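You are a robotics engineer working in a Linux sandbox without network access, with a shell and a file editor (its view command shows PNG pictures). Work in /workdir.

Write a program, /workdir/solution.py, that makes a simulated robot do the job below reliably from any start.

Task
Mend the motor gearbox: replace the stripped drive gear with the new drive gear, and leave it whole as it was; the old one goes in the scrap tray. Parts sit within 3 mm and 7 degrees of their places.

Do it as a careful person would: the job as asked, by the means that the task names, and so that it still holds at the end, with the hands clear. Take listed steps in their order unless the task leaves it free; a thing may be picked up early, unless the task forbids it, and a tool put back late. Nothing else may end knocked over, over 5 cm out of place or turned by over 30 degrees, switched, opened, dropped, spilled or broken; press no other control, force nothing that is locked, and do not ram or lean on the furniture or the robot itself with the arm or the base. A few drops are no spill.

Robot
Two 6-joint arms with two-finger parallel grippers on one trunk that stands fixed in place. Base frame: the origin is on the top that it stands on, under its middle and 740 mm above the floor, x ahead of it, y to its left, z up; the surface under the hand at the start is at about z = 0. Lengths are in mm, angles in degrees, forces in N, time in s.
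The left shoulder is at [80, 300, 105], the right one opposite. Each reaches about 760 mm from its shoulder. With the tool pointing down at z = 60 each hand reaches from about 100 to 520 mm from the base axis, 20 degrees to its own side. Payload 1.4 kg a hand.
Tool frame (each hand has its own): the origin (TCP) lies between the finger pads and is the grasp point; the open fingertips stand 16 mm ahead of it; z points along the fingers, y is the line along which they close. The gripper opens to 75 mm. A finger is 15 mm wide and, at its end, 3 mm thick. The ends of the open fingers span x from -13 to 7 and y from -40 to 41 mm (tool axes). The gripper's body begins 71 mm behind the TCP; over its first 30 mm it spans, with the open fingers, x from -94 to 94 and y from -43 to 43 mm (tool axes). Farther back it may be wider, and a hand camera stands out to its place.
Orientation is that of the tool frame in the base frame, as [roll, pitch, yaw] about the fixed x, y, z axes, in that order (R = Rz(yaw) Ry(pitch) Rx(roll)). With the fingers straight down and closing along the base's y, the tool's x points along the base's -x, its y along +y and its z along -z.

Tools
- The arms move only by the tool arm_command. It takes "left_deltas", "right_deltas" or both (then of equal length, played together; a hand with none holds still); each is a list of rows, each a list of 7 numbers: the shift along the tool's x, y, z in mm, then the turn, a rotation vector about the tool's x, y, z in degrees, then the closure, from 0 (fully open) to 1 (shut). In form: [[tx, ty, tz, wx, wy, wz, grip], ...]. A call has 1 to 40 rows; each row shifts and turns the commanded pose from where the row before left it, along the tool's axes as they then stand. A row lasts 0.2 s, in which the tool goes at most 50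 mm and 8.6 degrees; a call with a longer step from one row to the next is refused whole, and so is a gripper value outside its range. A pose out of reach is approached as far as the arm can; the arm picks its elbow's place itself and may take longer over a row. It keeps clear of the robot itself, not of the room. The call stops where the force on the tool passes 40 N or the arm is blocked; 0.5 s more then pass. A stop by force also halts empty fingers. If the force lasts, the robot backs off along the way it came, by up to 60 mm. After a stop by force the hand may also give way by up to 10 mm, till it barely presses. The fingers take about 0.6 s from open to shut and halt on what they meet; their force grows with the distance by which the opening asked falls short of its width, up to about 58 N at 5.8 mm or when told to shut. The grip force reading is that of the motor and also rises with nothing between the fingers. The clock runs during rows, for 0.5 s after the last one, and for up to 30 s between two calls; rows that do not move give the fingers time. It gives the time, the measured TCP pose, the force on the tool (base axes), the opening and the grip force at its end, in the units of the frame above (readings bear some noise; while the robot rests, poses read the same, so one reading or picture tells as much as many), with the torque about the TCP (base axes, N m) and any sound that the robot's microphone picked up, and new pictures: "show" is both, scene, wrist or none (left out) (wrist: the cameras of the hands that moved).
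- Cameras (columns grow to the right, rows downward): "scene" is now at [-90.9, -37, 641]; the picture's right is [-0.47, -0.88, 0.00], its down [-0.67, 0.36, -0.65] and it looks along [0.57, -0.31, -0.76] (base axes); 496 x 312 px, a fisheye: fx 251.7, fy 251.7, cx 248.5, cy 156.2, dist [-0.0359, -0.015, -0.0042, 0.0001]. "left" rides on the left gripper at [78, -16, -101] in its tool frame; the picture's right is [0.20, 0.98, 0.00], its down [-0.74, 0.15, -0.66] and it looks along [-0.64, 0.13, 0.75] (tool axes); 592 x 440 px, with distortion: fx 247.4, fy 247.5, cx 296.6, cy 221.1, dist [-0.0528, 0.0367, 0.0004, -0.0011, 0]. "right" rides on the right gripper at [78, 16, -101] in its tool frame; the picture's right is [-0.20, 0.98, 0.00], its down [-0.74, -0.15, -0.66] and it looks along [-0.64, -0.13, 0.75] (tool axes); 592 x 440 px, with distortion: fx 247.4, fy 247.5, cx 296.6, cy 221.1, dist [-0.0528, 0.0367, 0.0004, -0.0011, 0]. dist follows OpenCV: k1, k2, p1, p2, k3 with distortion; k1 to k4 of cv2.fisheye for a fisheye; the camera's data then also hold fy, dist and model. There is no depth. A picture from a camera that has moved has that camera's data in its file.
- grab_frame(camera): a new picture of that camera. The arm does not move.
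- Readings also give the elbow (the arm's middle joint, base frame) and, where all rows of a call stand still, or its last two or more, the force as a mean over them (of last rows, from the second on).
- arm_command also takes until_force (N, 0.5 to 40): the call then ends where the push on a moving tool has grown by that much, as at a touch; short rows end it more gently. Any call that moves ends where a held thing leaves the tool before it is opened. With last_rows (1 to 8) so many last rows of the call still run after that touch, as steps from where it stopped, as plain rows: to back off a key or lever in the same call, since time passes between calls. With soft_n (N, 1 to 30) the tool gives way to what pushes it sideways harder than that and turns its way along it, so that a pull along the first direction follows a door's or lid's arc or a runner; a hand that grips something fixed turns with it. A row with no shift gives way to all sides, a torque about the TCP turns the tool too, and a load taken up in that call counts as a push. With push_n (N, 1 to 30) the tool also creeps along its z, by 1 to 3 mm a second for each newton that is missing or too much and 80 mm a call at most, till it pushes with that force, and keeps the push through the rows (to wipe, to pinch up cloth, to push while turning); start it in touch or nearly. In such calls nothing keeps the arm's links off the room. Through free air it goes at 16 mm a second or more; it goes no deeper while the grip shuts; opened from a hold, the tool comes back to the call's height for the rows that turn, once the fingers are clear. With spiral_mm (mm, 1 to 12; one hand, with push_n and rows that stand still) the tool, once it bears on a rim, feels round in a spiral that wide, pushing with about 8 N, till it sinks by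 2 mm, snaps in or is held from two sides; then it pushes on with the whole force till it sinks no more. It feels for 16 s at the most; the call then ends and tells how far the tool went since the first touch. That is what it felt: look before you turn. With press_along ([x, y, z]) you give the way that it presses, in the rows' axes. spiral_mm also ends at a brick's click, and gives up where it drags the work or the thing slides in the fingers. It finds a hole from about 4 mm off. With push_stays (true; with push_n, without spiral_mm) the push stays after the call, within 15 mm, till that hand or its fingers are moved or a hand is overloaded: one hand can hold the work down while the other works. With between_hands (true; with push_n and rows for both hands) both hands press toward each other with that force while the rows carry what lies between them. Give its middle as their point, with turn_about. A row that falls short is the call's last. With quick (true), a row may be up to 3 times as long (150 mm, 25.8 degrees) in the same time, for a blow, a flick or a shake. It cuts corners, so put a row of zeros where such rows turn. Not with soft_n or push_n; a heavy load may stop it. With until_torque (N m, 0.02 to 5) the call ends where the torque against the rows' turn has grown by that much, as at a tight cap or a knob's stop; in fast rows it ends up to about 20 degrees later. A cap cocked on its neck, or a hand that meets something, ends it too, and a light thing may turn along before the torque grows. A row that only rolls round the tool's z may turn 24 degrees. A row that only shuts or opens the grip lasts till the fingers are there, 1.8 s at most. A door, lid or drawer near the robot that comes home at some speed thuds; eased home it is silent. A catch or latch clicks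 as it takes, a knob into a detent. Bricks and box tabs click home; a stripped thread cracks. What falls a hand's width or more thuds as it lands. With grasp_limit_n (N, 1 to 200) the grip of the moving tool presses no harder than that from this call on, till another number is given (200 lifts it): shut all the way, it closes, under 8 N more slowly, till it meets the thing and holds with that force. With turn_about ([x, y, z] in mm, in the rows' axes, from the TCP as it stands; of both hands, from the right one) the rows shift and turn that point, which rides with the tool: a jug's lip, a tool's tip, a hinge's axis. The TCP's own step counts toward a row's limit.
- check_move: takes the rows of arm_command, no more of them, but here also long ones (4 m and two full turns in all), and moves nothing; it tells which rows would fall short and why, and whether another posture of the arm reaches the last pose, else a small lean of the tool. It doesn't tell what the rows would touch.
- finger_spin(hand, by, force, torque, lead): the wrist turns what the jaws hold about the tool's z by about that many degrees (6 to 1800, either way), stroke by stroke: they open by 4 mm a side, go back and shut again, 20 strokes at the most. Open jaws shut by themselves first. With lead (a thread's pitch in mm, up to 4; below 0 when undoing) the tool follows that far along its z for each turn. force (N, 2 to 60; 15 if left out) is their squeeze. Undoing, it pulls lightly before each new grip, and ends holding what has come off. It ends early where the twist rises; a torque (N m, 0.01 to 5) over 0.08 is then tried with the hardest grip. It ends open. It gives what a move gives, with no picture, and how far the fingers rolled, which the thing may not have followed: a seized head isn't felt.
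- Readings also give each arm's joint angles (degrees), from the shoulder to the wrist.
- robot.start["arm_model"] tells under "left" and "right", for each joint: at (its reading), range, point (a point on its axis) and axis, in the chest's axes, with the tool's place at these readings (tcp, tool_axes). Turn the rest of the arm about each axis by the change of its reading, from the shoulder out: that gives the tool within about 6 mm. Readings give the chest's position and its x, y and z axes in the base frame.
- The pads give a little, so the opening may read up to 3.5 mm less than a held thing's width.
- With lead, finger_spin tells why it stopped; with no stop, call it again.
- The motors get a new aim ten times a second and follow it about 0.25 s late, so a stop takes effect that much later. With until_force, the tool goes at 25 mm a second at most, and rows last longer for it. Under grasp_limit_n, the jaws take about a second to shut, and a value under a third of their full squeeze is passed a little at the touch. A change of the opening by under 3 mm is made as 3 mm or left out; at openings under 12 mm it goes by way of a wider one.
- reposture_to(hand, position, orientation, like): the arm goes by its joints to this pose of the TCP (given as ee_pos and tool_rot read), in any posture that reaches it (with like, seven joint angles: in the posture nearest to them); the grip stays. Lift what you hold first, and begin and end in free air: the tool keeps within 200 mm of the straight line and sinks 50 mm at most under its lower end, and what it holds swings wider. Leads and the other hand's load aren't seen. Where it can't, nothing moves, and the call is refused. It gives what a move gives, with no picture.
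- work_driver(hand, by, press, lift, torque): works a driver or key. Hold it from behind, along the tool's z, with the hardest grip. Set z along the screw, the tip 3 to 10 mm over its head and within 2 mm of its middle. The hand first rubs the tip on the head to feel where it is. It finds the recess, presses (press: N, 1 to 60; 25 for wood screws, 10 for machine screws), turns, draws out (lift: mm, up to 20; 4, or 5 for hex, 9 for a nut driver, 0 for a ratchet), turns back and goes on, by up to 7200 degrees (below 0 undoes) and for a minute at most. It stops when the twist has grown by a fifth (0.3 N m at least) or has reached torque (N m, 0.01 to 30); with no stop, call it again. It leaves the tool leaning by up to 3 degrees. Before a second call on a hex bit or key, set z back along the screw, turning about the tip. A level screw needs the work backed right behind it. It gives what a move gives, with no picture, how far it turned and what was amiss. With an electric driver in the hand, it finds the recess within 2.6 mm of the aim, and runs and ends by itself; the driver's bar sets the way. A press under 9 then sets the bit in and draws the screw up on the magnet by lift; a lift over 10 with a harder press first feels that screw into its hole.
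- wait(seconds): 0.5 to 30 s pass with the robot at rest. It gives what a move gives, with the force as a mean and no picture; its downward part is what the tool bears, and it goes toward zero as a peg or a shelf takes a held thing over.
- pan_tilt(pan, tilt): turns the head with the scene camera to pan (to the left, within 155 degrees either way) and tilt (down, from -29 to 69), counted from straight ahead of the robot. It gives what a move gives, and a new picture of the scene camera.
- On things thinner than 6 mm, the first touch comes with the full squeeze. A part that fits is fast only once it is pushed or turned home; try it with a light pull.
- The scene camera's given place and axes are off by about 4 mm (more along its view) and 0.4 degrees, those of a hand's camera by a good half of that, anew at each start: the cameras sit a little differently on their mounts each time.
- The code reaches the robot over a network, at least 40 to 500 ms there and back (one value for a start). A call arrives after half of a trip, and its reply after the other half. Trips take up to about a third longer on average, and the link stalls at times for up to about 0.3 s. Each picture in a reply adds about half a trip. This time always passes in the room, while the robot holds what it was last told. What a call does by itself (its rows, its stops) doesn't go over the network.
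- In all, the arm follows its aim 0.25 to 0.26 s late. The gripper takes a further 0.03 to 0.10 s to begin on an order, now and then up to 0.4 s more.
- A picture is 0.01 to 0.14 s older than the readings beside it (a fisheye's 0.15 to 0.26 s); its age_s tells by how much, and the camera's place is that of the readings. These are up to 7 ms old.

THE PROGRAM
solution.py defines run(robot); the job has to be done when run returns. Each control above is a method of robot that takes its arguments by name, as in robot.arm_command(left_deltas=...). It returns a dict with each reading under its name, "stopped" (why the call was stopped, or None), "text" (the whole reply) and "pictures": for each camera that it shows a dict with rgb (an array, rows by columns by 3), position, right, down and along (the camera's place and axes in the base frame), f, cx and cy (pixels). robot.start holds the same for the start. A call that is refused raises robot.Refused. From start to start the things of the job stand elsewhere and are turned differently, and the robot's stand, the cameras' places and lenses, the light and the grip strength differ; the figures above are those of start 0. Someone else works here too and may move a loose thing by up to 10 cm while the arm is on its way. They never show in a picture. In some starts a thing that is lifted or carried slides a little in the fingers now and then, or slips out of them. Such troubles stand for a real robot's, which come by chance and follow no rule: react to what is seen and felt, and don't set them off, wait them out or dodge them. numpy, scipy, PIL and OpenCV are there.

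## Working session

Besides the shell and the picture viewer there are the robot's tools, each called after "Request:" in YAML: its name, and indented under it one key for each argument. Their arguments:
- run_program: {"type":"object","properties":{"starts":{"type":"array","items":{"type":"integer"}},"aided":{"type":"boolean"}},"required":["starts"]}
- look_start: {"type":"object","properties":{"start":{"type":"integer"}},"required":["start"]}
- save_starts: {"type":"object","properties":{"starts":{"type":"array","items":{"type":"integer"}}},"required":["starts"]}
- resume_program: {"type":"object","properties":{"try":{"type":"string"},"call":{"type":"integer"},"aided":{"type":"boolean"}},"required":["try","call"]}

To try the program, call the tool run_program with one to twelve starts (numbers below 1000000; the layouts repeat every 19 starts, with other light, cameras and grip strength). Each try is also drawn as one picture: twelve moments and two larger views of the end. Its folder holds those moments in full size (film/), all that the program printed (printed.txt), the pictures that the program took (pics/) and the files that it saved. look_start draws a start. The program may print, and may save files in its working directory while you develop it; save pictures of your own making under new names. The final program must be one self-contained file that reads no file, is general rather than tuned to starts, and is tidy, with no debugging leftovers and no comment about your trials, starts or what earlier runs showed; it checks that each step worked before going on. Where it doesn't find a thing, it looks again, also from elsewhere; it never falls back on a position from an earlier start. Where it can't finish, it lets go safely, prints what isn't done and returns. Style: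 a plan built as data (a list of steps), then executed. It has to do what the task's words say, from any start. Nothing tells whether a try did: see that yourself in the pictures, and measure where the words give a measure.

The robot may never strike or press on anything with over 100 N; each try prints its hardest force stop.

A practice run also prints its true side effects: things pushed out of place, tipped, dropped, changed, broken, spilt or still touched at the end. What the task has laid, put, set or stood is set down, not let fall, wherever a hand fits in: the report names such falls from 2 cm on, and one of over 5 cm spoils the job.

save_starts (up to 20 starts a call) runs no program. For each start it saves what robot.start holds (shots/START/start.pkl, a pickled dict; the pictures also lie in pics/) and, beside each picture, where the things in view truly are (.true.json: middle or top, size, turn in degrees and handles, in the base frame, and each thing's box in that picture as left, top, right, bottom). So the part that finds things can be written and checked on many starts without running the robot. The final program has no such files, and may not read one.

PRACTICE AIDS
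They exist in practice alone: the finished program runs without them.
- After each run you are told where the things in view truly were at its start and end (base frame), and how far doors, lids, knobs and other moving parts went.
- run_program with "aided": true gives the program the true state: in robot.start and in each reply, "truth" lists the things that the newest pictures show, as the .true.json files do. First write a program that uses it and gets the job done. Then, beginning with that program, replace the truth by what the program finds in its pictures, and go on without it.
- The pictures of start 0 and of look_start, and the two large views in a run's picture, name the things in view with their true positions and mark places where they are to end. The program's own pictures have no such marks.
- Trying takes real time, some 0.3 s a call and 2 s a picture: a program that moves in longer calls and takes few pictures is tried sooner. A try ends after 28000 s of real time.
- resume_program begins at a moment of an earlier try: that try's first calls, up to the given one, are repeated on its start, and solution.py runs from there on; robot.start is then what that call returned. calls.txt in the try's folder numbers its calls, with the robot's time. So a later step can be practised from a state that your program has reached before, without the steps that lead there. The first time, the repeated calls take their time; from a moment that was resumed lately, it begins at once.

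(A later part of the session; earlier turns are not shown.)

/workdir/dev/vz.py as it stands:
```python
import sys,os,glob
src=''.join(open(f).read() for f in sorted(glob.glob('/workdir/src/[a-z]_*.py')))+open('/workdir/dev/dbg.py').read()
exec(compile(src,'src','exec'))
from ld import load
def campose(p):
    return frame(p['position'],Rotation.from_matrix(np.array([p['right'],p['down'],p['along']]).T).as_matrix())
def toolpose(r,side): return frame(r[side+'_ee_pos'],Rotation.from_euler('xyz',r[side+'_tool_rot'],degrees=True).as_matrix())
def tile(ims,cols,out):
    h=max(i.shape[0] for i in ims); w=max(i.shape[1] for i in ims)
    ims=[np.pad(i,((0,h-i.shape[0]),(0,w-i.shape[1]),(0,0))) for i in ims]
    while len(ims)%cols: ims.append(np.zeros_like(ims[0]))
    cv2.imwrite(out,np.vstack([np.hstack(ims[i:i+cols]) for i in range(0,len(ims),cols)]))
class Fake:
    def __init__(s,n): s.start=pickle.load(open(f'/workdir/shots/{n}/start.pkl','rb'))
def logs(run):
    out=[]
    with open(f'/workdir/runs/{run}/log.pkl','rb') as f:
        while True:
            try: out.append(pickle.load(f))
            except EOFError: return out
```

```bash
cd /workdir; cat src/g_bench.py src/h_search.py
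```

```text
# ----------------------------------------------------------------------------- the bench as it is seen

ENOUGH = 40  # pixels of edge from which a thing can be judged
SURE = 0.45  # the share of them that must be borne out for a new place to be believed
FAINT = 0.3  # the share below which a thing is left out of a fit
GONE = 0.12  # and the share below which it has gone from its place
GIVE = 45  # mm by which a rolling part may push the leaflet back
# What is tried for a thing that may have shifted: below which share, how much lower, in what doubt, for what gain
NUDGES = [(SURE, 0, flat(6, 4), 0.1)]
SLIDES = [(0.7, 0, (4, 0.5, 4, 5, 5, 1), 0.15), (FAINT, 0, (10, 1, 10, 12, 12, 3), 0.25),
          *((0.65, sunk, (3, 0.5, 4, 1.5, 4, 1), 0.2) for sunk in (10.5, 17.5, 24.5, 31.5))]


class Lost(Mishap):
    """A thing is not where it was believed to be."""

    def __init__(self, thing, sign="is not where it was"):
        super().__init__(f"the {thing.name} {sign}")
        self.thing = thing


class Bench:
    """The arms, the head and the things, kept up to date by every picture."""

    def __init__(self, robot):
        self.belief, self.rng = Belief(), np.random.default_rng(0)
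        self.arms = [Arm(robot, side, self.belief) for side in ("left", "right")]
        self.head = Head(robot, self.belief)
        self.things = things = {name: Thing(name, self.belief) for name in SHAPES}
        self.seen = {}
        things["rest"].put(things["board"], frame((7.7, 62.3, 0)), flat(2))
        things["leaflet"].put(things["easel"], frame(UP * 2, turn((62, 0, 0))), flat(0.1))
        for name in STANCES:
            self.mount(things[name], things["spares" if name == "new gear" else "case"])

    def mount(self, part, parent):
        """Takes a part to be in its socket."""
        doubt = {"armature": (0.3, 0.3, 0.1, 0.5, 0.5, 0.02), "cover": flat(0.4, 0.7), "coil": flat(1.2)}
        part.put(parent, frame(SOCKETS[part.name, parent.name].place), doubt.get(part.name, flat(0.4)))

    def known(self):
        return [thing for thing in self.things.values() if thing.known()]

    def other(self, arm):
        return self.arms[arm is self.arms[0]]

    def nearest(self, point):
        return sorted(self.arms, key=lambda arm: arm.polar(point)[1])

    def sockets(self, part):
        """The things that have a socket for a part, each with the part's pose in it."""
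        parents = (thing for thing in self.known() if socket_of(part, thing))
        return {parent: parent.pose() @ frame(socket_of(part, parent).place) for parent in parents}

    def obstacles(self):
        """The things at rest with their poses; a missing part counts as being in each of its sockets."""
        for thing in self.things.values():
            if thing.seat is None:
                yield from ((thing, pose) for pose in self.sockets(thing).values())
            elif thing.known() and not thing.in_hand():
                yield thing, thing.pose()

    def backdrop(self, things):
        """The shapes and poses of things among which a missing one is sought; the leaflet as far back as it may be."""
        return [(thing.shape, thing.pose() @ frame(-UP * GIVE * (thing.name == "leaflet"))) for thing in things]

    def floors(self, points):
        """For each point, the thing over whose floor it is (None for the table), and that floor's height."""
        under, heights = np.full(len(points), None), np.zeros(len(points))
        for name, (height, *half) in FLOORS.items():
            thing = self.things[name]
            if thing.known():
                on = (np.abs(carry(inverse(thing.pose()), points)[:, :2]) < half).all(axis=1)
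                under[on], heights[on] = thing, height
        return under, heights

    def adopt(self, thing, pose):
        """Takes a missing thing to be at the pose that a search has found."""
        if thing.name not in STANCES:
            return thing.put(None, upright(*pose[:2, 3], heading(pose[:3, 0])), flat(8, 6))
        fitter = self.nearest(self.things["case"].pose()[:3, 3])[0]
        outward = bearing(fitter.polar(pose[:3, 3])[0])
        if thing.name not in ONE_WAY_UP and pose[:3, 2] @ (UP - 0.4 * outward) < 0:
            pose = thing.turned(pose, (180, 0, 0))
        is_round = not STANCES[thing.name][0].period
        for parent, place in self.sockets(thing).items():
            gap = gap_between(place, pose)
            if np.linalg.norm(gap[:3]) < 3.5 and (lean_of(pose) if is_round else np.linalg.norm(gap[3:])) < 7:
                return self.mount(thing, parent)
        if is_round:
            pose = thing.turned(pose, UP * heading(-pose[2, :2]))
        stance, foot = footing(thing.name, pose)
        height, doubt = self.floors(foot[None, :3, 3])[1][0], (3, 3, 2, 4, 4, 4 * bool(stance.period) + 0.02)
        if lean_of(foot) < 7 and foot[2, 3] < height + 3:
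            foot, doubt = upright(*foot[:2, 3], heading(foot[:3, 0]), height), flat(3, 4 * bool(stance.period))
        thing.put(None, foot @ stance.pose(), doubt, inverse(stance.pose()))
        return self.shove_easel(thing)

    def shove_easel(self, part):
        """The light easel slides back from a part that rolls against it, and from the fingers that take that part."""
        easel, leaflet = self.things["easel"], self.things["leaflet"]
        if easel.known():
            local = carry(inverse(leaflet.pose()) @ part.pose(), part.outline)
            depth = 14 - local[np.abs(local[:, 0]) < easel.radius, 2].min(initial=np.inf)
            if 0 < depth < GIVE + 20:
                easel.put(None, easel.pose() @ frame((0, 1.1 * depth, 0)), easel.doubt)

    def in_view(self, view):
        back = inverse(view.eye)
        outlines = {thing: carry(back @ thing.pose(), thing.outline) for thing in self.known()}
        return [thing for thing, points in outlines.items()
                if (view.inside(view.project(points), -30) & (points[:, 2] > 20)).any()]

    def fit(self, camera, view, things):
        """Fits the camera's and the things' places to a picture, within their doubts."""
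        chosen = np.unique(np.concatenate([camera.blocks(), *(thing.blocks() for thing in things)]))
        shapes = [thing.shape for thing in things]

        def place(values):
            state = self.belief.mean.copy()
            state[chosen] = values
            back = inverse(camera.eye(state))
            return [back @ thing.pose(state) for thing in things]

        def see(poses):
            return sight(view, shapes, poses)

        mean, cov = self.belief.part(chosen)
        return chosen, refine(view, see, place, mean, cov, search(view, see, place, mean, cov, self.rng))

    def refit(self, camera, view, things, thing, sunk, doubt):
        """The fit if a thing has sunk and strayed, with the belief from which that fit starts."""
        before = self.belief.mean.copy(), self.belief.cov.copy()
        self.belief.mean[thing.block[2]] -= sunk
        self.belief.blur(thing.block, doubt)
        trial = self.fit(camera, view, things)[1], self.belief.mean, self.belief.cov
        self.belief.mean, self.belief.cov = before
        return trial

    def correct(self, camera, view, things, slides):
        """Corrects the belief by a picture; loose things may have been nudged, and the held one if it `slides`."""
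        chosen, fit = self.fit(camera, view, things)
        freed = set()
        for i in np.argsort(-fit.shown):
            thing, better = things[i], []
            for below, sunk, doubt, gain in NUDGES if thing.loose() else SLIDES * (slides and thing.in_hand()):
                if fit.shown[i] > ENOUGH and fit.found[i] < below and sunk < thing.height:
                    other, *start = self.refit(camera, view, things, thing, sunk, doubt)
                    if other.found[i] > max(fit.found[i] + gain, SURE) and other.score() > fit.score():
                        better.append((other, *start))
            if better:
                fit, self.belief.mean, self.belief.cov = max(better, key=lambda trial: trial[0].score())
                freed.add(thing)
        self.seen = {thing: found for thing, shown, found in zip(things, fit.shown, fit.found) if shown > ENOUGH}
        present = [thing for thing in things if self.seen.get(thing, 1) > FAINT]
        if present and len(present) < len(things):
            chosen, fit = self.fit(camera, view, present)
        if present and fit.found @ fit.shown > SURE * fit.shown.sum():
            self.belief.learn(chosen, fit.values, fit.cov)
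            for part in freed & {arm.held for arm in self.arms}:
                part.put(part.parent, part.seat_on(part.parent), part.doubt, part.pivot)

    def look(self, camera, slides=True):
        """Learns from a camera's newest picture, and gives it with the things that are known to be in it."""
        view, self.seen = camera.view(), {}
        if camera.held:
            camera.held.put(camera, camera.held.seat, camera.held.doubt, camera.held.pivot)
        for arm in self.arms:
            if arm.offers and arm is not camera:
                view.blinds += arm.blinds(arm.width, inverse(view.eye) @ arm.pose())
        things = [thing for thing in self.in_view(view) if thing.lineage()[0].name != "easel"]
        if things:
            self.correct(camera, view, things, slides)
        view.eye = camera.eye()
        view.scene = [(shape, inverse(view.eye) @ pose) for shape, pose in self.backdrop(self.in_view(view))]
        return view


# ----------------------------------------------------------------------------- the search for a missing thing

TILE = 80  # pixels within which a thing's look is taken to stay the same
CLOSE = 330  # mm within which a picture tells how a part lies
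PROMISING, LIKELY, CERTAIN = 1.0, 3.0, 6.0  # scores of a lead
YAWS = {"tray": range(0, 90, 10), "easel": range(-129, -50, 3)}  # the tray is square, and the easel faces the robot
LOOKALIKES = {"cover": 180 * np.eye(3), "ratchet": [(180, 0, 0)],  # turns after which a thing looks much the same
              "case": [(0, 0, yaw) for yaw in range(0, 360, 15)], "board": [(0, 0, 180)],
              "spares": [(0, 0, yaw) for yaw in (90, 180, 270)]}


@dataclass
class Lead:
    """A pose that a missing thing may have, with what the pictures say of it."""
    pose: np.ndarray
    centre: np.ndarray
    score: float
    witnesses: int  # pictures from close by that bear it out


class Search:
    """Goes through the pictures taken since a thing went missing, and keeps the best leads."""

    def __init__(self, bench, thing):
        self.bench, self.thing, self.is_part = bench, thing, thing.name in STANCES
        self.views, self.leads, self.inspected = [], [], []
        riders = [other for other in bench.things.values() if thing in other.lineage()[:-1]]
        self.shapes = [other.shape for other in [thing, *riders]]
        self.seats = [np.eye(4), *(other.seat_on(thing) for other in riders)]
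        spin = 15 if thing.name == "cover" else 0.02
        self.doubt = (6, 6, 6, 15, 15, spin) if self.is_part else (8, 8, 4, 0.4, 0.4, 6)
        self.hints = [] if thing.last_seen is None else [thing.last_seen] + [
            pose for pose in bench.sockets(thing).values() if np.linalg.norm((pose - thing.last_seen)[:2, 3]) < 60]

    def attitudes(self):
        """The poses, a few degrees apart, in which the thing's middle may be over a point of a level face."""
        if not self.is_part:
            return [upright(0, 0, yaw) for yaw in YAWS.get(self.thing.name, range(0, 360, 10))]
        poses, step = [], 15 if self.thing.height > 100 else 30
        for stance in STANCES[self.thing.name]:
            poses += [upright(0, 0, yaw) @ stance.pose() for yaw in range(0, stance.period or 1, step)]
            if not stance.period and self.thing.height < 20:
                poses += [frame(UP * 0.7 * self.thing.radius, turn(42 * bearing(yaw))) @ stance.pose()
                          for yaw in range(0, 360, 60)]
        return [shifted(pose, self.thing.centre(pose) * (-1, -1, 0)) for pose in poses]

    def grounds(self):
        """Points all over each face that the thing may rest on, with the thing to which that face belongs."""
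        (x0, x1), (y0, y1) = REGIONS.get(self.thing.name, TABLE)
        points = np.stack(np.meshgrid(np.arange(x0, x1, 2.0), np.arange(y0, y1, 2.0), [0.0]), axis=-1).reshape(-1, 3)
        under, heights = self.bench.floors(points)
        for floor in dict.fromkeys(under) if self.is_part else [None]:
            on = under == floor
            yield floor, points[on] + UP * heights[on, None]
            if floor is self.bench.things["case"]:
                yield floor, points[on] + UP * 64

    def guesses(self, view):
        """The poses at which a picture looks most like the thing."""
        back, attitudes, guesses = inverse(view.eye), self.attitudes(), []
        size = self.thing.radius
        for floor, points in self.grounds():
            local = carry(back, points + UP * min(size, self.thing.height / 2))
            pixels, distance = view.project(local), np.linalg.norm(local, axis=1)
            gaps = np.clip(size * view.focal[0] / distance / 6, 2, 5).round()
            steep = distance < 1.9 * view.eye[2, 3]
            kept = np.flatnonzero(steep & (local[:, 2] > 0.3 * distance) & view.inside(pixels))
            kept = kept[np.unique(pixels[kept] // (0.8 * gaps[kept, None]) @ (1, 1000), return_index=True)[1]]
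            kept = kept[~view.hides(local[kept])]
            tiles = pixels[kept] // TILE @ (1, 1000)
            under = [(floor.shape, back @ floor.pose())] if floor else []
            for tile in set(tiles):
                spots, gap = points[kept[tiles == tile]], np.median(gaps[kept[tiles == tile]]).round()
                here = (self.best_spot(view, under, attitude, spots, gap) for attitude in attitudes)
                guesses += sorted(here, key=lambda guess: -guess[0])[:2 if self.is_part else 6]
        return [pose for _, pose in sorted(guesses, key=lambda guess: -guess[0])[:10]]

    def best_spot(self, view, under, attitude, spots, gap):
        """Of some spots near one another, the one at which the picture is most like the thing in this attitude."""
        back, centre = inverse(view.eye), spots.mean(axis=0)
        edges = self.see(view, under, back @ shifted(attitude, centre))
        weight = edges.length * np.clip(np.linalg.norm(edges.step, axis=1), 0, 0.5)
        if weight.sum() < 4:
            return -1.0, attitude
        chosen = self.bench.rng.choice(len(weight), 80, p=weight / weight.sum())
        moves = edges.slopes[chosen] @ (back[:3, :3] @ (spots - centre).T)
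        scores = edges.likeness(view, moves.transpose(2, 0, 1), gap, chosen).mean(axis=1)
        return scores.max() * min(weight.sum(), 60) ** 0.25, shifted(attitude, spots[scores.argmax()])

    def see(self, view, scene, pose):
        bodies = [(shape, pose @ seat) for shape, seat in zip(self.shapes, self.seats)] + scene
        edges = sight(view, *zip(*bodies), len(self.shapes))
        edges.body[:] = 0
        return edges

    def judge(self, pose, level=False):
        """Fits the thing, from near a pose, to the nearest pictures that have it in view."""
        middle, results = self.thing.middle, []
        places = {view: carry(inverse(view.eye), self.thing.centre(pose)) for view in self.views}
        views = sorted((view for view, place in places.items() if place[2] > 30 and view.inside(view.project(place), 0)
                        and not view.hides(place[None])[0]), key=lambda view: np.linalg.norm(places[view]))
        doubt = np.minimum(self.doubt, (6, 6, 3, 0.5, 0.5, 15)) if level else self.doubt
        mean, cov = np.zeros(6), np.diag(np.square(doubt))

        def moved(values):
            return pose @ middle @ nudge(values) @ inverse(middle)

        for view in views[:4]:
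            def place(values):
                return [inverse(view.eye) @ moved(values)]

            def see(poses):
                return self.see(view, view.scene, poses[0])

            starts = [mean] * self.is_part + [search(view, see, place, mean, cov, self.bench.rng)]
            fit = max((refine(view, see, place, mean, cov, start) for start in starts), key=Fit.score)
            results.append((*fit.weakest, np.linalg.norm(places[view])))
            mean, cov = fit.values, 2 * fit.cov + np.diag(np.minimum(doubt, 1.5) ** 2)
        shown, found, distance = np.reshape(results, (-1, 3)).T
        score = np.sqrt(shown) @ (found - (0.35 if self.is_part else 0.25))
        witnesses = np.count_nonzero((shown > 25) & (found > 0.4) & (distance < CLOSE))
        return Lead(moved(mean), self.thing.centre(moved(mean)), score, witnesses)

    def plausible(self, pose):
        """Does the thing at this pose rest on something, and not sink into it?"""
        if not self.is_part or any(np.linalg.norm(self.thing.centre(pose) - self.thing.centre(place)) < 4
                                   for place in self.bench.sockets(self.thing).values()):
            return True
        skin = carry(pose, self.thing.outline)
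        core = self.thing.centre(pose) + (skin - self.thing.centre(pose)) / 4
        gaps = [(skin[:, 2].min(), core[:, 2].mean())]
        for shape, place in self.bench.backdrop(self.bench.known()):
            local = [carry(inverse(place), points) for points in (skin, core)]
            gaps += [(solid.distance(local[0]).min(), solid.distance(local[1]).mean()) for solid in shape]
        outer, inner = np.min(gaps, axis=0)
        return -4.5 < outer < 7 and inner > -1

    def add(self, view):
        """Weighs the old leads, the hints and new guesses against one more picture."""
        self.views.append(view)
        leads = [self.judge(pose) for pose in [*self.hints, *(lead.pose for lead in self.leads), *self.guesses(view)]]
        if leads:
            best = max(leads, key=lambda lead: lead.score).pose
            leads += [self.judge(self.thing.turned(best, by)) for by in LOOKALIKES.get(self.thing.name, ())]
        self.leads = []
        for lead in sorted(leads, key=lambda lead: -lead.score):
            if lead.score and len(self.leads) < 4 and self.plausible(lead.pose) and not self.near(lead.centre, 15):
                self.leads.append(lead)

    def near(self, point, within):
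        return [lead for lead in self.leads if np.linalg.norm(lead.centre - point) < within]

    def best(self, score):
        return self.leads[0] if self.leads and self.leads[0].score > score else None

    def settled(self, witnesses=2):
        lead = self.best(CERTAIN if self.is_part else LIKELY)
        return lead is not None and (not self.is_part or lead.witnesses >= witnesses)

    def verdict(self):
        """The pose of the best lead; that of a part is set level if the pictures allow this nearly as well."""
        lead = self.leads[0]
        up = lead.pose[2, :3] * np.sign(lead.pose[2, 2])
        if not self.is_part or up[2] < 0.4:
            return lead.pose
        tilt = np.degrees(np.arccos(min(up[2], 1))) * unit(cross(UP, up))
        level = self.judge(self.thing.turned(lead.pose, tilt), level=True)
        return level.pose if level.score > 0.75 * lead.score else lead.pose

    def hunch(self):
        """The place of the best lead for a part that has not yet been looked at from close by, or None."""
        for lead in self.leads if self.is_part and len(self.inspected) < 8 else ():
            if lead.score > PROMISING and all(np.linalg.norm(lead.centre - old) > 30 for old in self.inspected):
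                self.inspected.append(lead.centre)
                return lead.centre
        return None
```

```bash
cd /workdir; cat src/f_arm.py src/e_belief.py
```

```text
# ----------------------------------------------------------------------------- arms

class Mishap(Exception):
    """Something did not go as planned; another try may succeed."""


class Blocked(Mishap):
    """A hand, or what it holds, is held up on its way."""


class Stuck(Exception):
    """The job cannot go on."""


FINGER = np.array([(-50.9, 2.2, -35), (-17.8, 0, 2.2), (-5.3, 0, 16), (5.1, 0, 16),  # its outline, y from the pad
                   (5.7, 2.6, 16.2), (5.9, 7.4, -11.4), (6.1, 20.5, -43)])
FINGERTIP = -5.3, 5.7  # its ends along the tool's x
FINGER_HULLS = (np.array([(-17.8, 0, 2.2), (-5.3, 0, 16), (5.7, 0, 16), (5.7, 2.6, 16.2), (-5.3, 2.6, 16),
                          (5.9, 7.4, -11.4), (5.9, 0, -11.4), (-30, 0, -11.4), (-30, 3, -11.4)]),
                np.array([(5.9, 7.4, -11.4), (5.9, 0, -11.4), (-30, 0, -11.4), (-30, 3, -11.4),
                          (6.3, 26, -56), (6.3, 0, -56), (-66, 0, -56), (-66, 6, -56)]))
PALM = np.array([(x, y, z) for x in (-70, 14) for y in (-70, 70) for z in (-140, -50)], float)
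FINGER_BALLS = np.array([(4, 1.5, 14.5, 4.5), (-4, 1.5, 14.5, 4.5), (2, 3, 2, 7), (-14, 2, 2, 6),
                         (1, 5, -14, 10), (-13, 4, -14, 9), (-28, 3, -14, 8), (-4, 10, -35, 16), (-25, 8, -35, 14),
                         (-45, 4, -35, 12), (-4, 13, -60, 20), (-28, 12, -60, 19), (-52, 11, -57, 19),
                         (-74, 10, -62, 18), (-92, 10, -66, 16)])
BODY_BALLS = np.array([*((x, y, -82, 24) for x in (-80, -54, -28, -2) for y in (-28, 0, 28)),
                       (-44, 0, -125, 45), (-50, 0, -175, 55), (25, 0, -110, 20), (50, 0, -106, 22)])
WRIST = (-45, 0, -165)  # in the tool's frame
FULL_WIDTH = 75.0
JOINTS = [0, 1, 3, 4, 5, 6]
OFFSET_DOUBT = (0.6, 0.7, 0.7, 2.5, 2.2, 2.2)  # degrees between the motors' readings and the links
SLACK_DOUBT = np.array((0.18, 0.12, 0.15, 0.2, 0.2, 0.2))  # and the part of that which comes and goes
SLACK_TRAVEL = np.array((0.6, 15, 15, 15, 1, 1))  # degrees of a joint's motion in which its slack changes
FRICTION = (0.16, 0.41, 0.5, 0.38, 0.25, 0.25)  # degrees by which a joint trails its command
RESERVE = (0, 0, 0, 1.2, 0, 0)  # degrees of a joint's range that are kept for the lead of its command under a load
SMALL_TIPS = np.arange(0, 8, 0.5)  # degrees by which a pose may be missed at the end of a joint's range
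STIFFNESS = np.array((80, 80, 80, 10, 10, 10))  # N m a radian
ASTRAY, CONTACT = 5.5, 6.0  # mm by which a hand misses its goal, and N that push on it, when something holds it up


class Arm:
    """One arm: where its tool truly is, and how to get it to a true pose in spite of its soft joints."""

    def __init__(self, robot, side, belief):
        self.robot, self.side, self.belief = robot, side, belief
        model, chest = robot.start["arm_model"][side], np.array(robot.start["chest position"])
        self.rest, self.limits = np.array(model["at"])[JOINTS], np.array(model["range"])[JOINTS]
        self.points, self.axes = np.array(model["point"])[JOINTS] + chest, unit(np.array(model["axis"])[JOINTS])
        self.tip = frame(model["tcp"] + chest, Rotation.from_matrix(np.array(model["tool_axes"]).T).as_matrix())
        self.outward = 1 if side == "left" else -1
        self.mount = frame((78, -16 * self.outward, -99.5),
                           turn((0, 0, 90 - 11.72 * self.outward)) @ turn((-41.05, 0, 0)))
        self.offsets, self.shift = belief.add(OFFSET_DOUBT), belief.add((3, 3, 3))
        self.tilt, self.reach, self.slack = belief.add((0.6, 0.6)), belief.add((1, 1, 1)), belief.add(SLACK_DOUBT)
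        self.servo = Belief()
        self.friction, self.droop, self.load = (self.servo.add(doubt) for doubt in ([0.1] * 6, [0.15] * 6, [0.0]))
        self.servo.mean[self.friction] = FRICTION
        self.joints, self.opening = None, FULL_WIDTH
        self.held, self.held_width, self.spread = None, 0.0, FULL_WIDTH  # and the opening that lets it go
        self.offers, self.snapped, self.held_up = False, False, False
        self.note(robot.start)
        self.aim = self.reading
        self.lever = self.chain(self.joints)[1][:3]

    def chain(self, joints):
        """The tool's pose at these joint angles, and its motion for a degree of each."""
        pose, points, axes = np.eye(4), np.empty((6, 3)), np.empty((6, 3))
        for i, (point, axis) in enumerate(zip(self.points, self.axes)):
            points[i], axes[i] = pose[:3, :3] @ point + pose[:3, 3], pose[:3, :3] @ axis
            rotation = turn(axis * (joints[i] - self.rest[i]))
            pose = pose @ frame(point - rotation @ point, rotation)
        pose = pose @ self.tip
        return pose, np.vstack([np.radians(cross(axes, pose[:3, 3] - points)).T, axes.T])

    def solve(self, pose, joints):
        """The joint angles of a pose, from near `joints`; None where there are none."""
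        scale = np.array((1, 1, 1, 3, 3, 3))
        for _ in range(25):
            reached, motion = self.chain(joints)
            miss, motion = scale * gap_between(reached, pose), scale[:, None] * motion
            if np.linalg.norm(miss) < 0.01:
                return joints
            step = np.linalg.solve(motion.T @ motion + 0.003 * np.eye(6), motion.T @ miss)
            joints = joints + step * min(1, 25 / np.abs(step).max())
        return None

    def errors(self, state):
        """What takes the readings to the truth: joint offsets, a frame before the arm and one after it."""
        tilt = nudge(np.r_[0, 0, 0, state[self.tilt], 0])
        foot = frame(self.tip[:3, 3] + state[self.shift] - self.lever @ state[self.offsets])
        return state[self.offsets] + state[self.slack], foot @ tilt @ frame(-self.tip[:3, 3]), frame(state[self.reach])

    def pose(self, state=None, joints=None):
        offsets, before, after = self.errors(self.belief.mean if state is None else state)
        return before @ self.chain((self.joints if joints is None else joints) + offsets)[0] @ after

    def blocks(self):
        return np.r_[self.offsets, self.shift, self.tilt, self.reach, self.slack]

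    def joints_for(self, pose, near=None, margin=1.0, tips=(0,)):
        """The readings at which the tool truly has this pose, tipped outward by the first of `tips` that will do."""
        course = self.polar(pose[:3, 3])[0]
        if near is None:
            swing = self.polar(carry(pose, WRIST))[0]
            wrist = turn((0, 0, -swing)) @ pose[:3, :3] @ tool_axes(0, 90).T
            pitch, yaw, roll = Rotation.from_matrix(wrist).as_euler("YXZ", degrees=True)
            near = np.array((0, 15, 100, 65 + pitch, 90, 0)) + self.outward * np.array((-swing, 0, 0, 0, yaw, roll))
        offsets, before, after = self.errors(self.belief.mean)
        for tip in tips:
            tipped = frame(pose[:3, 3], turn(-tip * bearing(course + 90)) @ pose[:3, :3])
            joints = self.solve(inverse(before) @ tipped @ inverse(after), near + offsets)
            if joints is not None and (np.abs(joints - offsets - self.limits.mean(axis=1))
                                       < np.ptp(self.limits, axis=1) / 2 - RESERVE - margin).all():
                return joints - offsets
        return None

    def polar(self, point):
        """A point's heading from the arm's foot, and its distance."""
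        away = point[:2] - self.points[0, :2]
        return heading(away), float(np.linalg.norm(away))

    def note(self, reply):
        side, before = self.side, self.joints
        self.reading = frame(reply[f"{side}_ee_pos"],
                             Rotation.from_euler("xyz", reply[f"{side}_tool_rot"], degrees=True).as_matrix())
        rough = np.array(reply[f"{side}_joint angles"])[JOINTS]
        fine = self.solve(self.reading, rough)
        self.joints = rough if fine is None else fine
        self.width, self.force = reply[f"{side}_grip_width"], np.array(reply[f"{side}_contact_force"])
        self.picture = reply["pictures"].get(side)
        self.snapped |= "snap" in reply["text"]
        if before is not None:
            self.belief.fade(self.slack, 0.97 * np.exp(-np.abs(self.joints - before) / SLACK_TRAVEL), SLACK_DOUBT)

    def send(self, aims, look):
        """Plays commanded poses, one to a row."""
        closure = float(np.clip(1 - self.opening / FULL_WIDTH, 0, 1))
        for first in range(0, len(aims), 40):
            poses = [self.aim, *aims[first:first + 40]]
            steps = (inverse(before) @ after for before, after in zip(poses, poses[1:]))
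            rows = [[*step[:3, 3].tolist(), *turn_of(step[:3, :3]).tolist(), closure] for step in steps]
            try:
                reply = self.robot.arm_command(**{f"{self.side}_deltas": rows},
                                               show="wrist" if look and first + 40 >= len(aims) else "none")
            except self.robot.Refused as refusal:
                raise Mishap(f"a move of the {self.side} hand was refused: {refusal}") from refusal
            self.note(reply)
            stopped, short = reply["stopped"], "out of reach" in reply["text"]
            self.aim = self.reading if stopped else self.slack_aim() if short else poses[-1]
            if self.slipped():
                raise Mishap(f"the {self.held.name} slipped from the fingers")
            if stopped:
                raise Blocked(f"the {self.side} hand halted: {stopped}")
            if short:
                raise Mishap(f"the {self.side} hand fell short")

    def slipped(self):
        return self.held is not None and abs(self.width - self.held_width) > 3.5

    def bear(self, weight):
        """From now on the hand bears about this weight."""
        self.servo.fade(self.load, 0.0, 0.2 * weight)
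        self.servo.mean[self.load] = weight

    def lead(self, joints, lean):
        """How far each joint's command must lead it, for a unit of each of the servo's figures."""
        give = self.chain(joints)[1][2] * np.degrees(np.degrees(1e-3)) / STIFFNESS
        return np.c_[np.diag(lean), np.eye(6), give]

    def command(self, joints, lean, press=0.0):
        lead = self.lead(joints, lean)
        return np.clip(joints + lead @ self.servo.mean - lead[:, -1] * press, *self.limits.T)

    def slack_aim(self):
        """The commanded pose under which the arm stays where it is."""
        return self.chain(self.command(self.joints, np.zeros(6)))[0]

    def through(self, poses):
        """The joint angles from here through these true poses."""
        path = [self.joints]
        for pose in poses:
            path.append(self.joints_for(pose, path[-1], tips=SMALL_TIPS))
            if path[-1] is None:
                raise Mishap(f"the {self.side} hand cannot reach {pose[:3, 3].round()}")

    def play(self, rows, press=None, look=True):
        """Goes through joint angles, one to a row, pressing down by `press` newtons in each."""
        aims, lean, start = [], np.zeros(6), self.joints
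        pushes = np.broadcast_to(0 if press is None else press, len(rows))
        for before, joints, push in zip([start, *rows], rows, pushes):
            lean = np.clip(lean + (joints - before) / 0.1, -1, 1)
            aims.append(self.chain(self.command(joints, lean, push))[0])
        self.send(aims, look)
        push = np.linalg.norm(self.force + UP * self.servo.mean[self.load])
        self.held_up = push > CONTACT and apart(self.reading, self.chain(rows[-1])[0]) > ASTRAY
        if press is None and not self.held_up:
            self.servo.blur(self.droop, 0.06 + 0.015 * np.minimum(np.abs(rows[-1] - start), 10))
            self.servo.observe(self.lead(rows[-1], lean), self.command(rows[-1], lean) - self.joints,
                               np.where(np.abs(lean) > 0.9, 0.13, 0.5))

    def follow(self, path, pace=35.0, press=None, look=True):
        """Follows a path of joint angles, easing in and out; it ends pressing down by `press` newtons."""
        poses = [self.chain(joints)[0] for joints in path]
        ends = np.cumsum([0, *(span(a, b) for a, b in zip(poses, poses[1:]))])
        marks = [0.0]
        while marks[-1] < ends[-1]:
            done, left = marks[-1], ends[-1] - marks[-1]
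            marks.append(done + min(pace, 5 + 0.8 * done, 1.2 + 0.45 * left))
        if press:
            press, marks = np.r_[np.zeros(len(marks) - 1), press / 2, press], marks + 2 * marks[-1:]
        self.play(np.array([np.interp(marks[1:], ends, column) for column in path.T]).T, press, look)

    def go(self, goal, **options):
        """Takes the tool straight to a true pose."""
        start = self.pose()
        shares = np.linspace(0, 1, 2 + int(span(start, goal) / 8))[1:]
        self.follow(self.through([toward(start, goal, share) for share in shares]), **options)

    def balls(self, width):
        """Balls that hold the hand with some room to spare: their middles in the tool's frame, and their radii."""
        fingers = [(FINGER_BALLS + (0, width / 2, 0, 0)) * (1, side, 1, 1) for side in (1, -1)]
        return np.vstack([*fingers, BODY_BALLS, (*carry(self.mount, (0, 0, -12)), 27)])

    def grip(self, width, look=True):
        """Lets the joints go slack where they are, then opens or shuts the fingers."""
        self.opening = width
        self.send([self.slack_aim()] * 4, look)

    def snap(self):
        """A picture from where the hand now rests."""
        if self.picture is None:
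            self.picture = self.robot.grab_frame(camera=self.side)["pictures"][self.side]
        return self.picture

    def blinds(self, width, back):
        """The fingers and the palm as convex bodies; `back` takes the tool's frame to a camera's."""
        hulls = [(hull + (0, width / 2, 0)) * (1, side, 1) for hull in FINGER_HULLS for side in (1, -1)]
        return [ConvexHull(carry(back, hull)).equations - (0, 0, 0, 1.2) for hull in [*hulls, PALM]]

    def view(self):
        return View(self.snap(), self.eye(), self.blinds(self.width, inverse(self.mount)))

    def eye(self, state=None):
        return self.pose(state) @ self.mount

    def find_mount(self, rng):
        """Finds how the camera sits on the hand from the outline of the open fingers."""
        view, points, runs, lines = View(self.snap(), self.eye()), [], [], []
        for side in (1, -1):
            corners = (FINGER + (0, self.width / 2, 0)) * (1, side, 1)
            for start, end in zip(corners, corners[1:]):
                count = 2 + int(np.linalg.norm(end - start) / 3)
                points += [start + (end - start) * (i + 0.5) / count for i in range(count)]
                runs += [(start - end) * side / count] * count
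                lines += [len(lines)] * count
        steps, lines = np.tile((0.5, 0, 0), (len(lines), 1)), np.array(lines)

        def see(poses):
            return Edges(view, carry(poses[0], points), runs @ poses[0][:3, :3].T, steps, 0 * lines, lines)

        def place(values):
            return [inverse(self.mount @ nudge(values))]

        mean, cov = np.zeros(6), np.diag((2.5, 2.5, 2.5, 0.25, 0.25, 0.25)) ** 2
        fit = max((refine(view, see, place, mean, cov, search(view, see, place, mean, cov, rng)) for _ in range(2)),
                  key=lambda fit: fit.found[0])
        if fit.found[0] > 0.65:
            self.mount = self.mount @ nudge(fit.values)
        return fit.found[0] > 0.65


class Head:
    """The scene camera."""
    held = None

    def __init__(self, robot, belief):
        self.robot, self.belief, self.picture = robot, belief, robot.start["pictures"]["scene"]
        self.block = belief.add((4, 4, 6, 0.4, 0.4, 0.4))

    def aim_at(self, point):
        away = np.asarray(point) - self.picture["position"]
        tilt = np.degrees(np.arctan2(-away[2], np.hypot(*away[:2])))
        self.picture = self.robot.pan_tilt(pan=heading(away), tilt=float(min(tilt, 68)))["pictures"]["scene"]
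        self.picture = self.robot.grab_frame(camera="scene")["pictures"]["scene"]

    def blocks(self):
        return self.block

    def eye(self, state=None):
        axes = Rotation.from_matrix(np.array([self.picture[key] for key in ("right", "down", "along")]).T)
        state = self.belief.mean if state is None else state
        return frame(self.picture["position"], axes.as_matrix()) @ nudge(state[self.block])

    def view(self):
        return View(self.picture, self.eye())


# ----------------------------------------------------------------------------- belief

class Belief:
    """Blocks of corrections to the arms and to the things' places, with their joint covariance."""

    def __init__(self):
        self.mean, self.cov = np.zeros(0), np.zeros((0, 0))

    def add(self, doubt):
        self.mean = np.r_[self.mean, np.zeros(len(doubt))]
        self.cov = block_diag(self.cov, np.diag(np.square(doubt, dtype=float)))
        return np.arange(len(self.mean) - len(doubt), len(self.mean))

    def blur(self, block, doubt):
        self.cov[block, block] += np.square(doubt)

    def fade(self, block, keep, doubt):
        """Keeps the share `keep` of what was learnt about a block that strays by `doubt`."""
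        keep = np.broadcast_to(keep, len(block))
        self.mean[block] *= keep
        self.cov[block] *= keep[:, None]
        self.cov[:, block] *= keep
        self.blur(block, np.sqrt(1 - keep ** 2) * doubt)

    def part(self, chosen):
        return self.mean[chosen], self.cov[np.ix_(chosen, chosen)]

    def learn(self, chosen, mean, cov):
        """Takes in a better estimate of the chosen entries."""
        old_mean, old_cov = self.part(chosen)
        gain = np.linalg.solve(old_cov, self.cov[chosen]).T
        self.mean = self.mean + gain @ (mean - old_mean)
        self.cov = self.cov + gain @ (cov - old_cov) @ gain.T
        self.cov = (self.cov + self.cov.T) / 2

    def observe(self, slopes, seen, doubt):
        """Takes in measurements that are linear in the state."""
        gain = np.linalg.solve(slopes @ self.cov @ slopes.T + np.diag(np.square(doubt)), slopes @ self.cov).T
        self.mean = self.mean + gain @ (seen - slopes @ self.mean)
        self.cov = self.cov - gain @ slopes @ self.cov


def flat(shift, yaw=0.0):
    """The doubt about a thing that stands on a level face."""
    return np.maximum((shift, shift, 0.05, 0.02, 0.02, yaw), 0.02)


class Thing:
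    """A rigid thing at the place `seat` on its parent: another thing, a hand, or None for the table."""

    def __init__(self, name, belief):
        self.name, self.shape, self.belief = name, SHAPES[name], belief
        self.block = belief.add(np.ones(6))
        self.parent, self.seat, self.doubt, self.pivot = None, None, None, None
        self.last_seen, self.strayed = None, False
        self.height = max(solid.z1 for solid in self.shape)
        self.outline = np.vstack([np.c_[rim, np.full(len(rim), z)] for solid in self.shape for z in (solid.z0, solid.z1)
                                  for rim in [solid.rim[::1 + len(solid.rim) // 16]]])
        self.radius = np.linalg.norm(self.outline[:, :2], axis=1).max()
        self.middle = frame((MOTOR if name == "case" else 0, 0, self.height / 2))

    def put(self, parent, seat, doubt, pivot=frame()):
        """Sets its place anew, with a doubt that is given along and about the axes of `pivot`."""
        self.parent, self.seat, self.doubt, self.pivot = parent, seat, np.asarray(doubt, float), pivot
        self.belief.fade(self.block, 0.0, self.doubt)

    def lose(self):
        if self.known():
            self.last_seen, self.strayed = self.pose(), True
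            self.put(None, None, self.doubt)

    def pose(self, state=None):
        state = self.belief.mean if state is None else state
        local = self.seat @ self.pivot @ nudge(state[self.block]) @ inverse(self.pivot)
        return local if self.parent is None else self.parent.pose(state) @ local

    def seat_on(self, carrier):
        """Its pose in the frame of a thing that it rides on."""
        local = self.seat @ self.pivot @ nudge(self.belief.mean[self.block]) @ inverse(self.pivot)
        return local if self.parent is carrier else self.parent.seat_on(carrier) @ local

    def centre(self, pose):
        return (pose @ self.middle)[:3, 3]

    def turned(self, pose, by):
        """A pose of it, turned about its middle and in its own axes."""
        return pose @ self.middle @ frame(rotation=turn(by)) @ inverse(self.middle)

    def blocks(self):
        """The entries of the belief that its pose depends on."""
        return self.block if self.parent is None else np.r_[self.block, self.parent.blocks()]

    def loose(self):
        """Does it lie free on a face, where a nudge may shift it?"""
        return not (self.name in ("rest", "leaflet") or self.in_hand() or socket_of(self, self.parent))

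    def in_hand(self):
        return isinstance(self.parent, Arm)

    def known(self):
        return all(thing.seat is not None for thing in self.lineage())

    def lineage(self):
        """The things that it rides on, from the table up, and itself."""
        return (self.parent.lineage() if isinstance(self.parent, Thing) else []) + [self]


def socket_of(part, parent):
    return SOCKETS.get((part.name, parent.name)) if isinstance(parent, Thing) else None


def pose_of(parent):
    return np.eye(4) if parent is None else parent.pose()
```

```bash
cd /workdir; ls dev; cat dev/mont.py; ls runs/025_start101; ls runs/025_start101/pics | grep png | tr '\n' ' '; cat dev/mk.sh; cat dev/rp.py | head -80
```

```text
ba.py
ba1.pkl
ba1.py
base.py
bl.py
chaos.py
chaos2.py
chaos2_tail.py
chaos_tail.py
crop.py
d1.py
dbg.py
dd.py
e1.py
e2.py
e3.py
e4.py
e5.py
e6.py
e7.py
e8.py
ea.py
ed.py
fh.py
final.sh
fing.py
fs.py
fv.py
fx.py
geo.py
grid.py
h1.py
h2.py
hv.py
k2.py
kin.py
ld.py
lf.py
main.py
mk.sh
mkc.sh
mont.py
pl.py
pr.py
rf.py
rg.py
rh.py
rp.py
rq.py
rs.py
rs2.py
st.py
stack.py
sx.py
t.py
tl.py
tones.py
tp.py
unpack.py
vz.py
import sys, numpy as np, cv2
# mont.py out cols scale [rot] files...
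out=sys.argv[1]; cols=int(sys.argv[2]); sc=float(sys.argv[3]); fs=sys.argv[4:]
rot=fs[0]=='rot'
if rot: fs=fs[1:]
ims=[]
for f in fs:
    im=cv2.imread(f)
    if rot and 'scene' not in f: im=im[::-1,::-1]
    im=cv2.resize(im,None,fx=sc,fy=sc,interpolation=cv2.INTER_CUBIC)
    cv2.putText(im,f.split('/')[-1][:-4],(5,15),0,0.5,(0,255,255),1); ims.append(im)
h=max(i.shape[0] for i in ims); w=max(i.shape[1] for i in ims)
ims=[np.pad(i,((0,h-i.shape[0]),(0,w-i.shape[1]),(0,0))) for i in ims]
while len(ims)%cols: ims.append(np.zeros_like(ims[0]))
cv2.imwrite(out,np.vstack([np.hstack(ims[i:i+cols]) for i in range(0,len(ims),cols)]))
calls.txt
film
film.png
pics
printed.txt
solution.py
000_left.png 000_right.png 000_scene.png 004_scene.png 005_scene.png 006_scene.png 007_scene.png 008_scene.png 009_scene.png 010_scene.png 011_scene.png 012_scene.png 013_scene.png 014_right.png 016_right.png 019_left.png 020_left.png 022_left.png 023_left.png 025_left.png 027_left.png 028_left.png 030_left.png 031_left.png 033_left.png 035_left.png 036_left.png 039_left.png 040_left.png 042_left.png 043_left.png 044_left.png 046_left.png 048_left.png 049_left.png 050_left.png 051_left.png 052_left.png 053_left.png 055_left.png 056_left.png 057_left.png 058_left.png 060_left.png 062_left.png 063_left.png 065_left.png 066_left.png 067_left.png 068_left.png 072_left.png 073_left.png 074_left.png 077_left.png 078_left.png 079_left.png 081_left.png 082_left.png 083_left.png 084_left.png 086_left.png 087_left.png 089_left.png 090_left.png 092_left.png 093_left.png 094_left.png 095_left.png 096_left.png 098_left.png 099_left.png 101_left.png 102_left.png 104_left.png 105_left.png 106_left.png 107_left.png 108_left.png 110_left.png 111_left.png 113_left.png 116_right.png 117_right.png 118_right.png 119_right.png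 120_right.png 122_right.png 123_right.png 124_right.png 125_right.png 126_right.png 128_right.png 129_right.png 131_right.png 132_right.png 133_right.png 135_right.png 136_right.png 137_right.png 138_right.png 139_right.png 140_right.png 141_right.png 143_right.png 144_right.png 146_right.png 148_left.png 149_left.png 150_left.png 152_left.png 153_left.png 154_left.png 155_left.png 156_left.png 157_left.png 158_left.png 159_left.png 161_left.png 162_left.png 164_left.png 165_left.png 166_left.png 168_left.png 169_left.png 171_left.png 172_left.png 173_left.png 175_left.png 176_left.png 177_left.png 178_left.png 179_left.png 180_left.png 183_left.png 184_left.png 185_left.png 186_left.png 187_left.png 188_left.png 189_left.png 190_left.png 192_left.png 193_left.png 195_left.png 196_left.png 198_left.png 199_left.png 200_left.png 201_left.png 202_left.png 203_left.png 205_left.png 206_left.png 207_left.png 209_left.png 210_left.png 211_left.png 213_left.png 214_left.png 215_left.png #!/bin/bash
cd /workdir; cat src/[a-z]_*.py dev/dbg.py dev/${1:-main}.py > solution.py; python -m py_compile solution.py
# offline: rebuild the state of a run at a look, for planning
from pl import *
def state(run,n,start):
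    S=Sim(start%19); T=S.T
    d=[d for tag,d in logs(run) if tag=='look' and d['n']<=n][-1]
    for k,t in T.items():
        if k not in d['things']:
            if k not in('rest','leaflet'): t.parent=t.seat=None
            continue
        p,par=d['things'][k]
        t.put(T[par] if par in T else None, inverse(d['things'][par][0])@p if par in T else p, flat(1))
    return S,d
def table(S,part,pitches=(110,100,88,80,72,64,58,50,44,36),gap=10):
    pose=part.pose(); st,foot=footing(part.name,pose)
    for arm in S.B.nearest(pose[:3,3])[:1]:
      print(arm.side,'reach',round(arm.polar(pose[:3,3])[1]),'courses',list(range(-110,111,10)))
      for pitch in pitches:
        row=[]
        for c in range(-110,111,10):
            g=grasp_of(st,st.grips[-1],arm.polar(pose[:3,3])[0]-heading(foot[:3,0])+c,pitch,gap); poses=[above(pose@g.tool,h) for h in np.linspace(0,S.P.rise(part,pose,g),5)]; balls=placed(arm.balls(g.spread),poses)
            fl=carry(pose,part.outline)[:,2].min()
            ok=arm.joints_for(poses[0],margin=2) is not None and arm.joints_for(poses[-1],margin=1,tips=(0,4)) is not None
            row.append(('%4d'%S.P.room(arm,balls,part,fl)+('_' if (balls[:,2]-balls[:,3]).min()<fl-4.5 else ' ')) if ok else '   . ')
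        print('%4d'%pitch,''.join(row))
if __name__=='__main__':
  for start,n,name,c in ((48,80,'spacer',(388,463,13)),(51,139,'spacer',(336,262,13)),(55,154,'bearing',(324,508,13)),(57,85,'spacer',(344,432,29)),(52,198,'ratchet',None)):
    S,d=state('021_start%d'%start,n,start); part=S.T[name]
    print(start,name,part.centre(part.pose()).round(),round(lean_of(part.pose())),'on board',carry(inverse(S.T['board'].pose()),part.centre(part.pose())).round())
    if c: part.put(None,upright(*part.centre(part.pose())[:2],0,c[2]-3.7),flat(1))
    table(S,part)
```

```bash
cd /workdir/dev; P=../runs/025_start101/pics; python mont.py /tmp/m.png 3 0.9 rot $P/104_left.png $P/105_left.png $P/113_left.png $P/148_left.png $P/161_left.png $P/162_left.png $P/164_left.png $P/165_left.png $P/166_left.png; python mont.py /tmp/m2.png 3 0.9 rot $P/198_left.png $P/200_left.png $P/202_left.png $P/203_left.png $P/205_left.png $P/206_left.png $P/207_left.png $P/210_left.png $P/214_left.png; cat pl.py | head -60
```

```text
# offline: plan the whole job on the true layouts
from vz import *
import json
N={'case':'drill gear case','board':'strip-down board','spares':'spares board','tray':'scrap tray'}
def truth(n): return {t['name']:t for f in glob.glob(f'/workdir/shots/{n}/pics/*.true.json') for t in json.load(open(f))['things']}
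class Sim:
    handed=False
    def __init__(s,n):
        s.W=Worker(Fake(n)); s.B=s.W.bench; s.P=s.W.planner; s.T=s.B.things; tr=truth(n); s.out=[]; s.worst=999
        for a in s.B.arms: s.goto(a,parking(a),False); s.W.parked.add(a)
        s.worst=999; s.out=[]
        s.ok=all(v in tr for v in N.values())
        if not s.ok: return
        for k,v in N.items(): s.T[k].put(None,upright(*tr[v]['centre'][:2],tr[v]['yaw']),flat(1,1))
        e=tr['gearbox leaflet']; s.T['easel'].put(None,upright(*e['centre'][:2],e['yaw'])@frame((0,-96,0)),flat(1,1))
    def goto(s,arm,goal,other=True):
        o=s.B.other(arm); P=s.P
        if other and o not in s.W.parked and not o.offers: s.goto(o,parking(o),False); s.W.parked.add(o)
        s.W.parked.discard(arm)
        path=P.route(arm,goal); poses=[arm.pose(joints=j) for j in path]; r=P.room(arm,placed(P.load(arm),poses)); s.worst=min(s.worst,r)
        if r<3: s.out.append('<room %.0f ends %.0f %.0f>'%(r,P.room(arm,placed(P.load(arm),[arm.pose()])),P.room(arm,placed(P.load(arm),[goal]))))
        arm.joints=path[-1]; return max(p[2,3] for p in poses)
    def hold(s,arm,part,g): part.put(arm,inverse(g.tool),HELD_DOUBT,g.pivot); arm.held=part; arm.spread=g.spread; arm.width=arm.held_width=g.width; arm.opening=0
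    def move(s,part,target):
        P=s.P
        for _ in range(10):
            if part.parent is target and not part.strayed: return True
            t0=time.time(); step=next(Errand(P,part,None).asides(part.parent,hold_of(part.parent)) if s.handed else Errand(P,part,target).steps(),None); s.handed=False; dt=time.time()-t0
            if step is None: raise Mishap('no way '+part.name)
            sk,arm,*a=step; f=lambda t:'%s%d/%d/p%d'%(arm.side[0].upper(),arm.polar(t[:3,3])[1],wrap(course_of(t)-arm.polar(t[:3,3])[0]),round(np.degrees(np.arctan2(-t[2,2],-t[2,0]))))
            if sk=='take':
                g=a[1]; arm.opening=arm.width=g.spread; src=part.pose(); s.goto(arm,above(src@g.tool,P.rise(part,src,g))); s.hold(arm,part,g); s.out.append(part.name[:5]+' '+f(src@g.tool))
            elif sk=='put':
                to,seat=a; g=hold_of(arm); dst=pose_of(to)@seat; z=s.goto(arm,above(dst@g.tool,P.rise(part,dst,g))); s.out[-1]+='>'+f(dst@g.tool)+' z%d'%z+('' if to is target else ' VIA %s'%(to.name if to else 'table'))
                part.put(to,seat,flat(1)); arm.held=None; arm.width=arm.opening=g.spread; part.strayed=False
                if lean_of(seat)>1:
                    s.out[-1]+=' DUMP%d'%lean_of(seat)
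                    if part.height<60 and abs(lean_of(seat)-90)>18: s.B.adopt(part,upright(*seat[:2,3])@STANCES[part.name][0 if lean_of(seat)<90 or part.name!='ratchet' else 2].pose())
                    else:
                        st,foot=footing(part.name,part.turned(seat,UP*heading(-seat[2,:2])) if part.name!='cover' else seat); s.B.adopt(part,upright(*foot[:2,3],heading(foot[:3,0]))@st.pose())
            else:
                g,pose=a; o=s.B.other(arm); mine=hold_of(arm); s.goto(arm,pose@mine.tool); arm.offers=True; o.opening=o.width=g.spread; s.goto(o,pose@g.backed(BACK_OFF)); o.joints=o.joints_for(pose@g.tool)
                s.out[-1]+=' HAND %s %s ang%d p%d'%(arm.joints.round(),o.joints.round(),np.degrees(np.arccos(mine.tool[:3,2]@g.tool[:3,2])),np.degrees(np.arcsin(-g.tool[2,2])))
                s.handed=True; s.hold(o,part,g); arm.held=None; arm.offers=False; o.offers=True; arm.width=arm.opening=mine.spread; arm.joints=arm.joints_for(pose@mine.backed(BACK_OFF)); s.goto(arm,parking(arm)); s.W.parked.add(arm); o.offers=False
            if dt>3: s.out[-1]+=' (%.0fs)'%dt
        raise Mishap('loop '+part.name)
if __name__=='__main__':
  for n in map(int,sys.argv[1:]):
    t0=time.time(); S=Sim(n); T=S.T
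    if not S.ok: print(n,'missing'); continue
    try:
      for skill,*names in PLAN:
        if skill in('survey','confirm'):
            th=T[names[0]]; point=carry(th.pose(),UP*th.height/2); arm=S.B.nearest(point)[0]
            for aside in (20,-20):
                g=S.P.vantage(arm,point,aside)
                if g is None: S.out.append('NOVANT '+th.name)
                else: S.goto(arm,g)
        if skill=='move': S.move(T[names[0]],T[names[1]])
    except Mishap as m: S.out.append('FAIL '+str(m))
```

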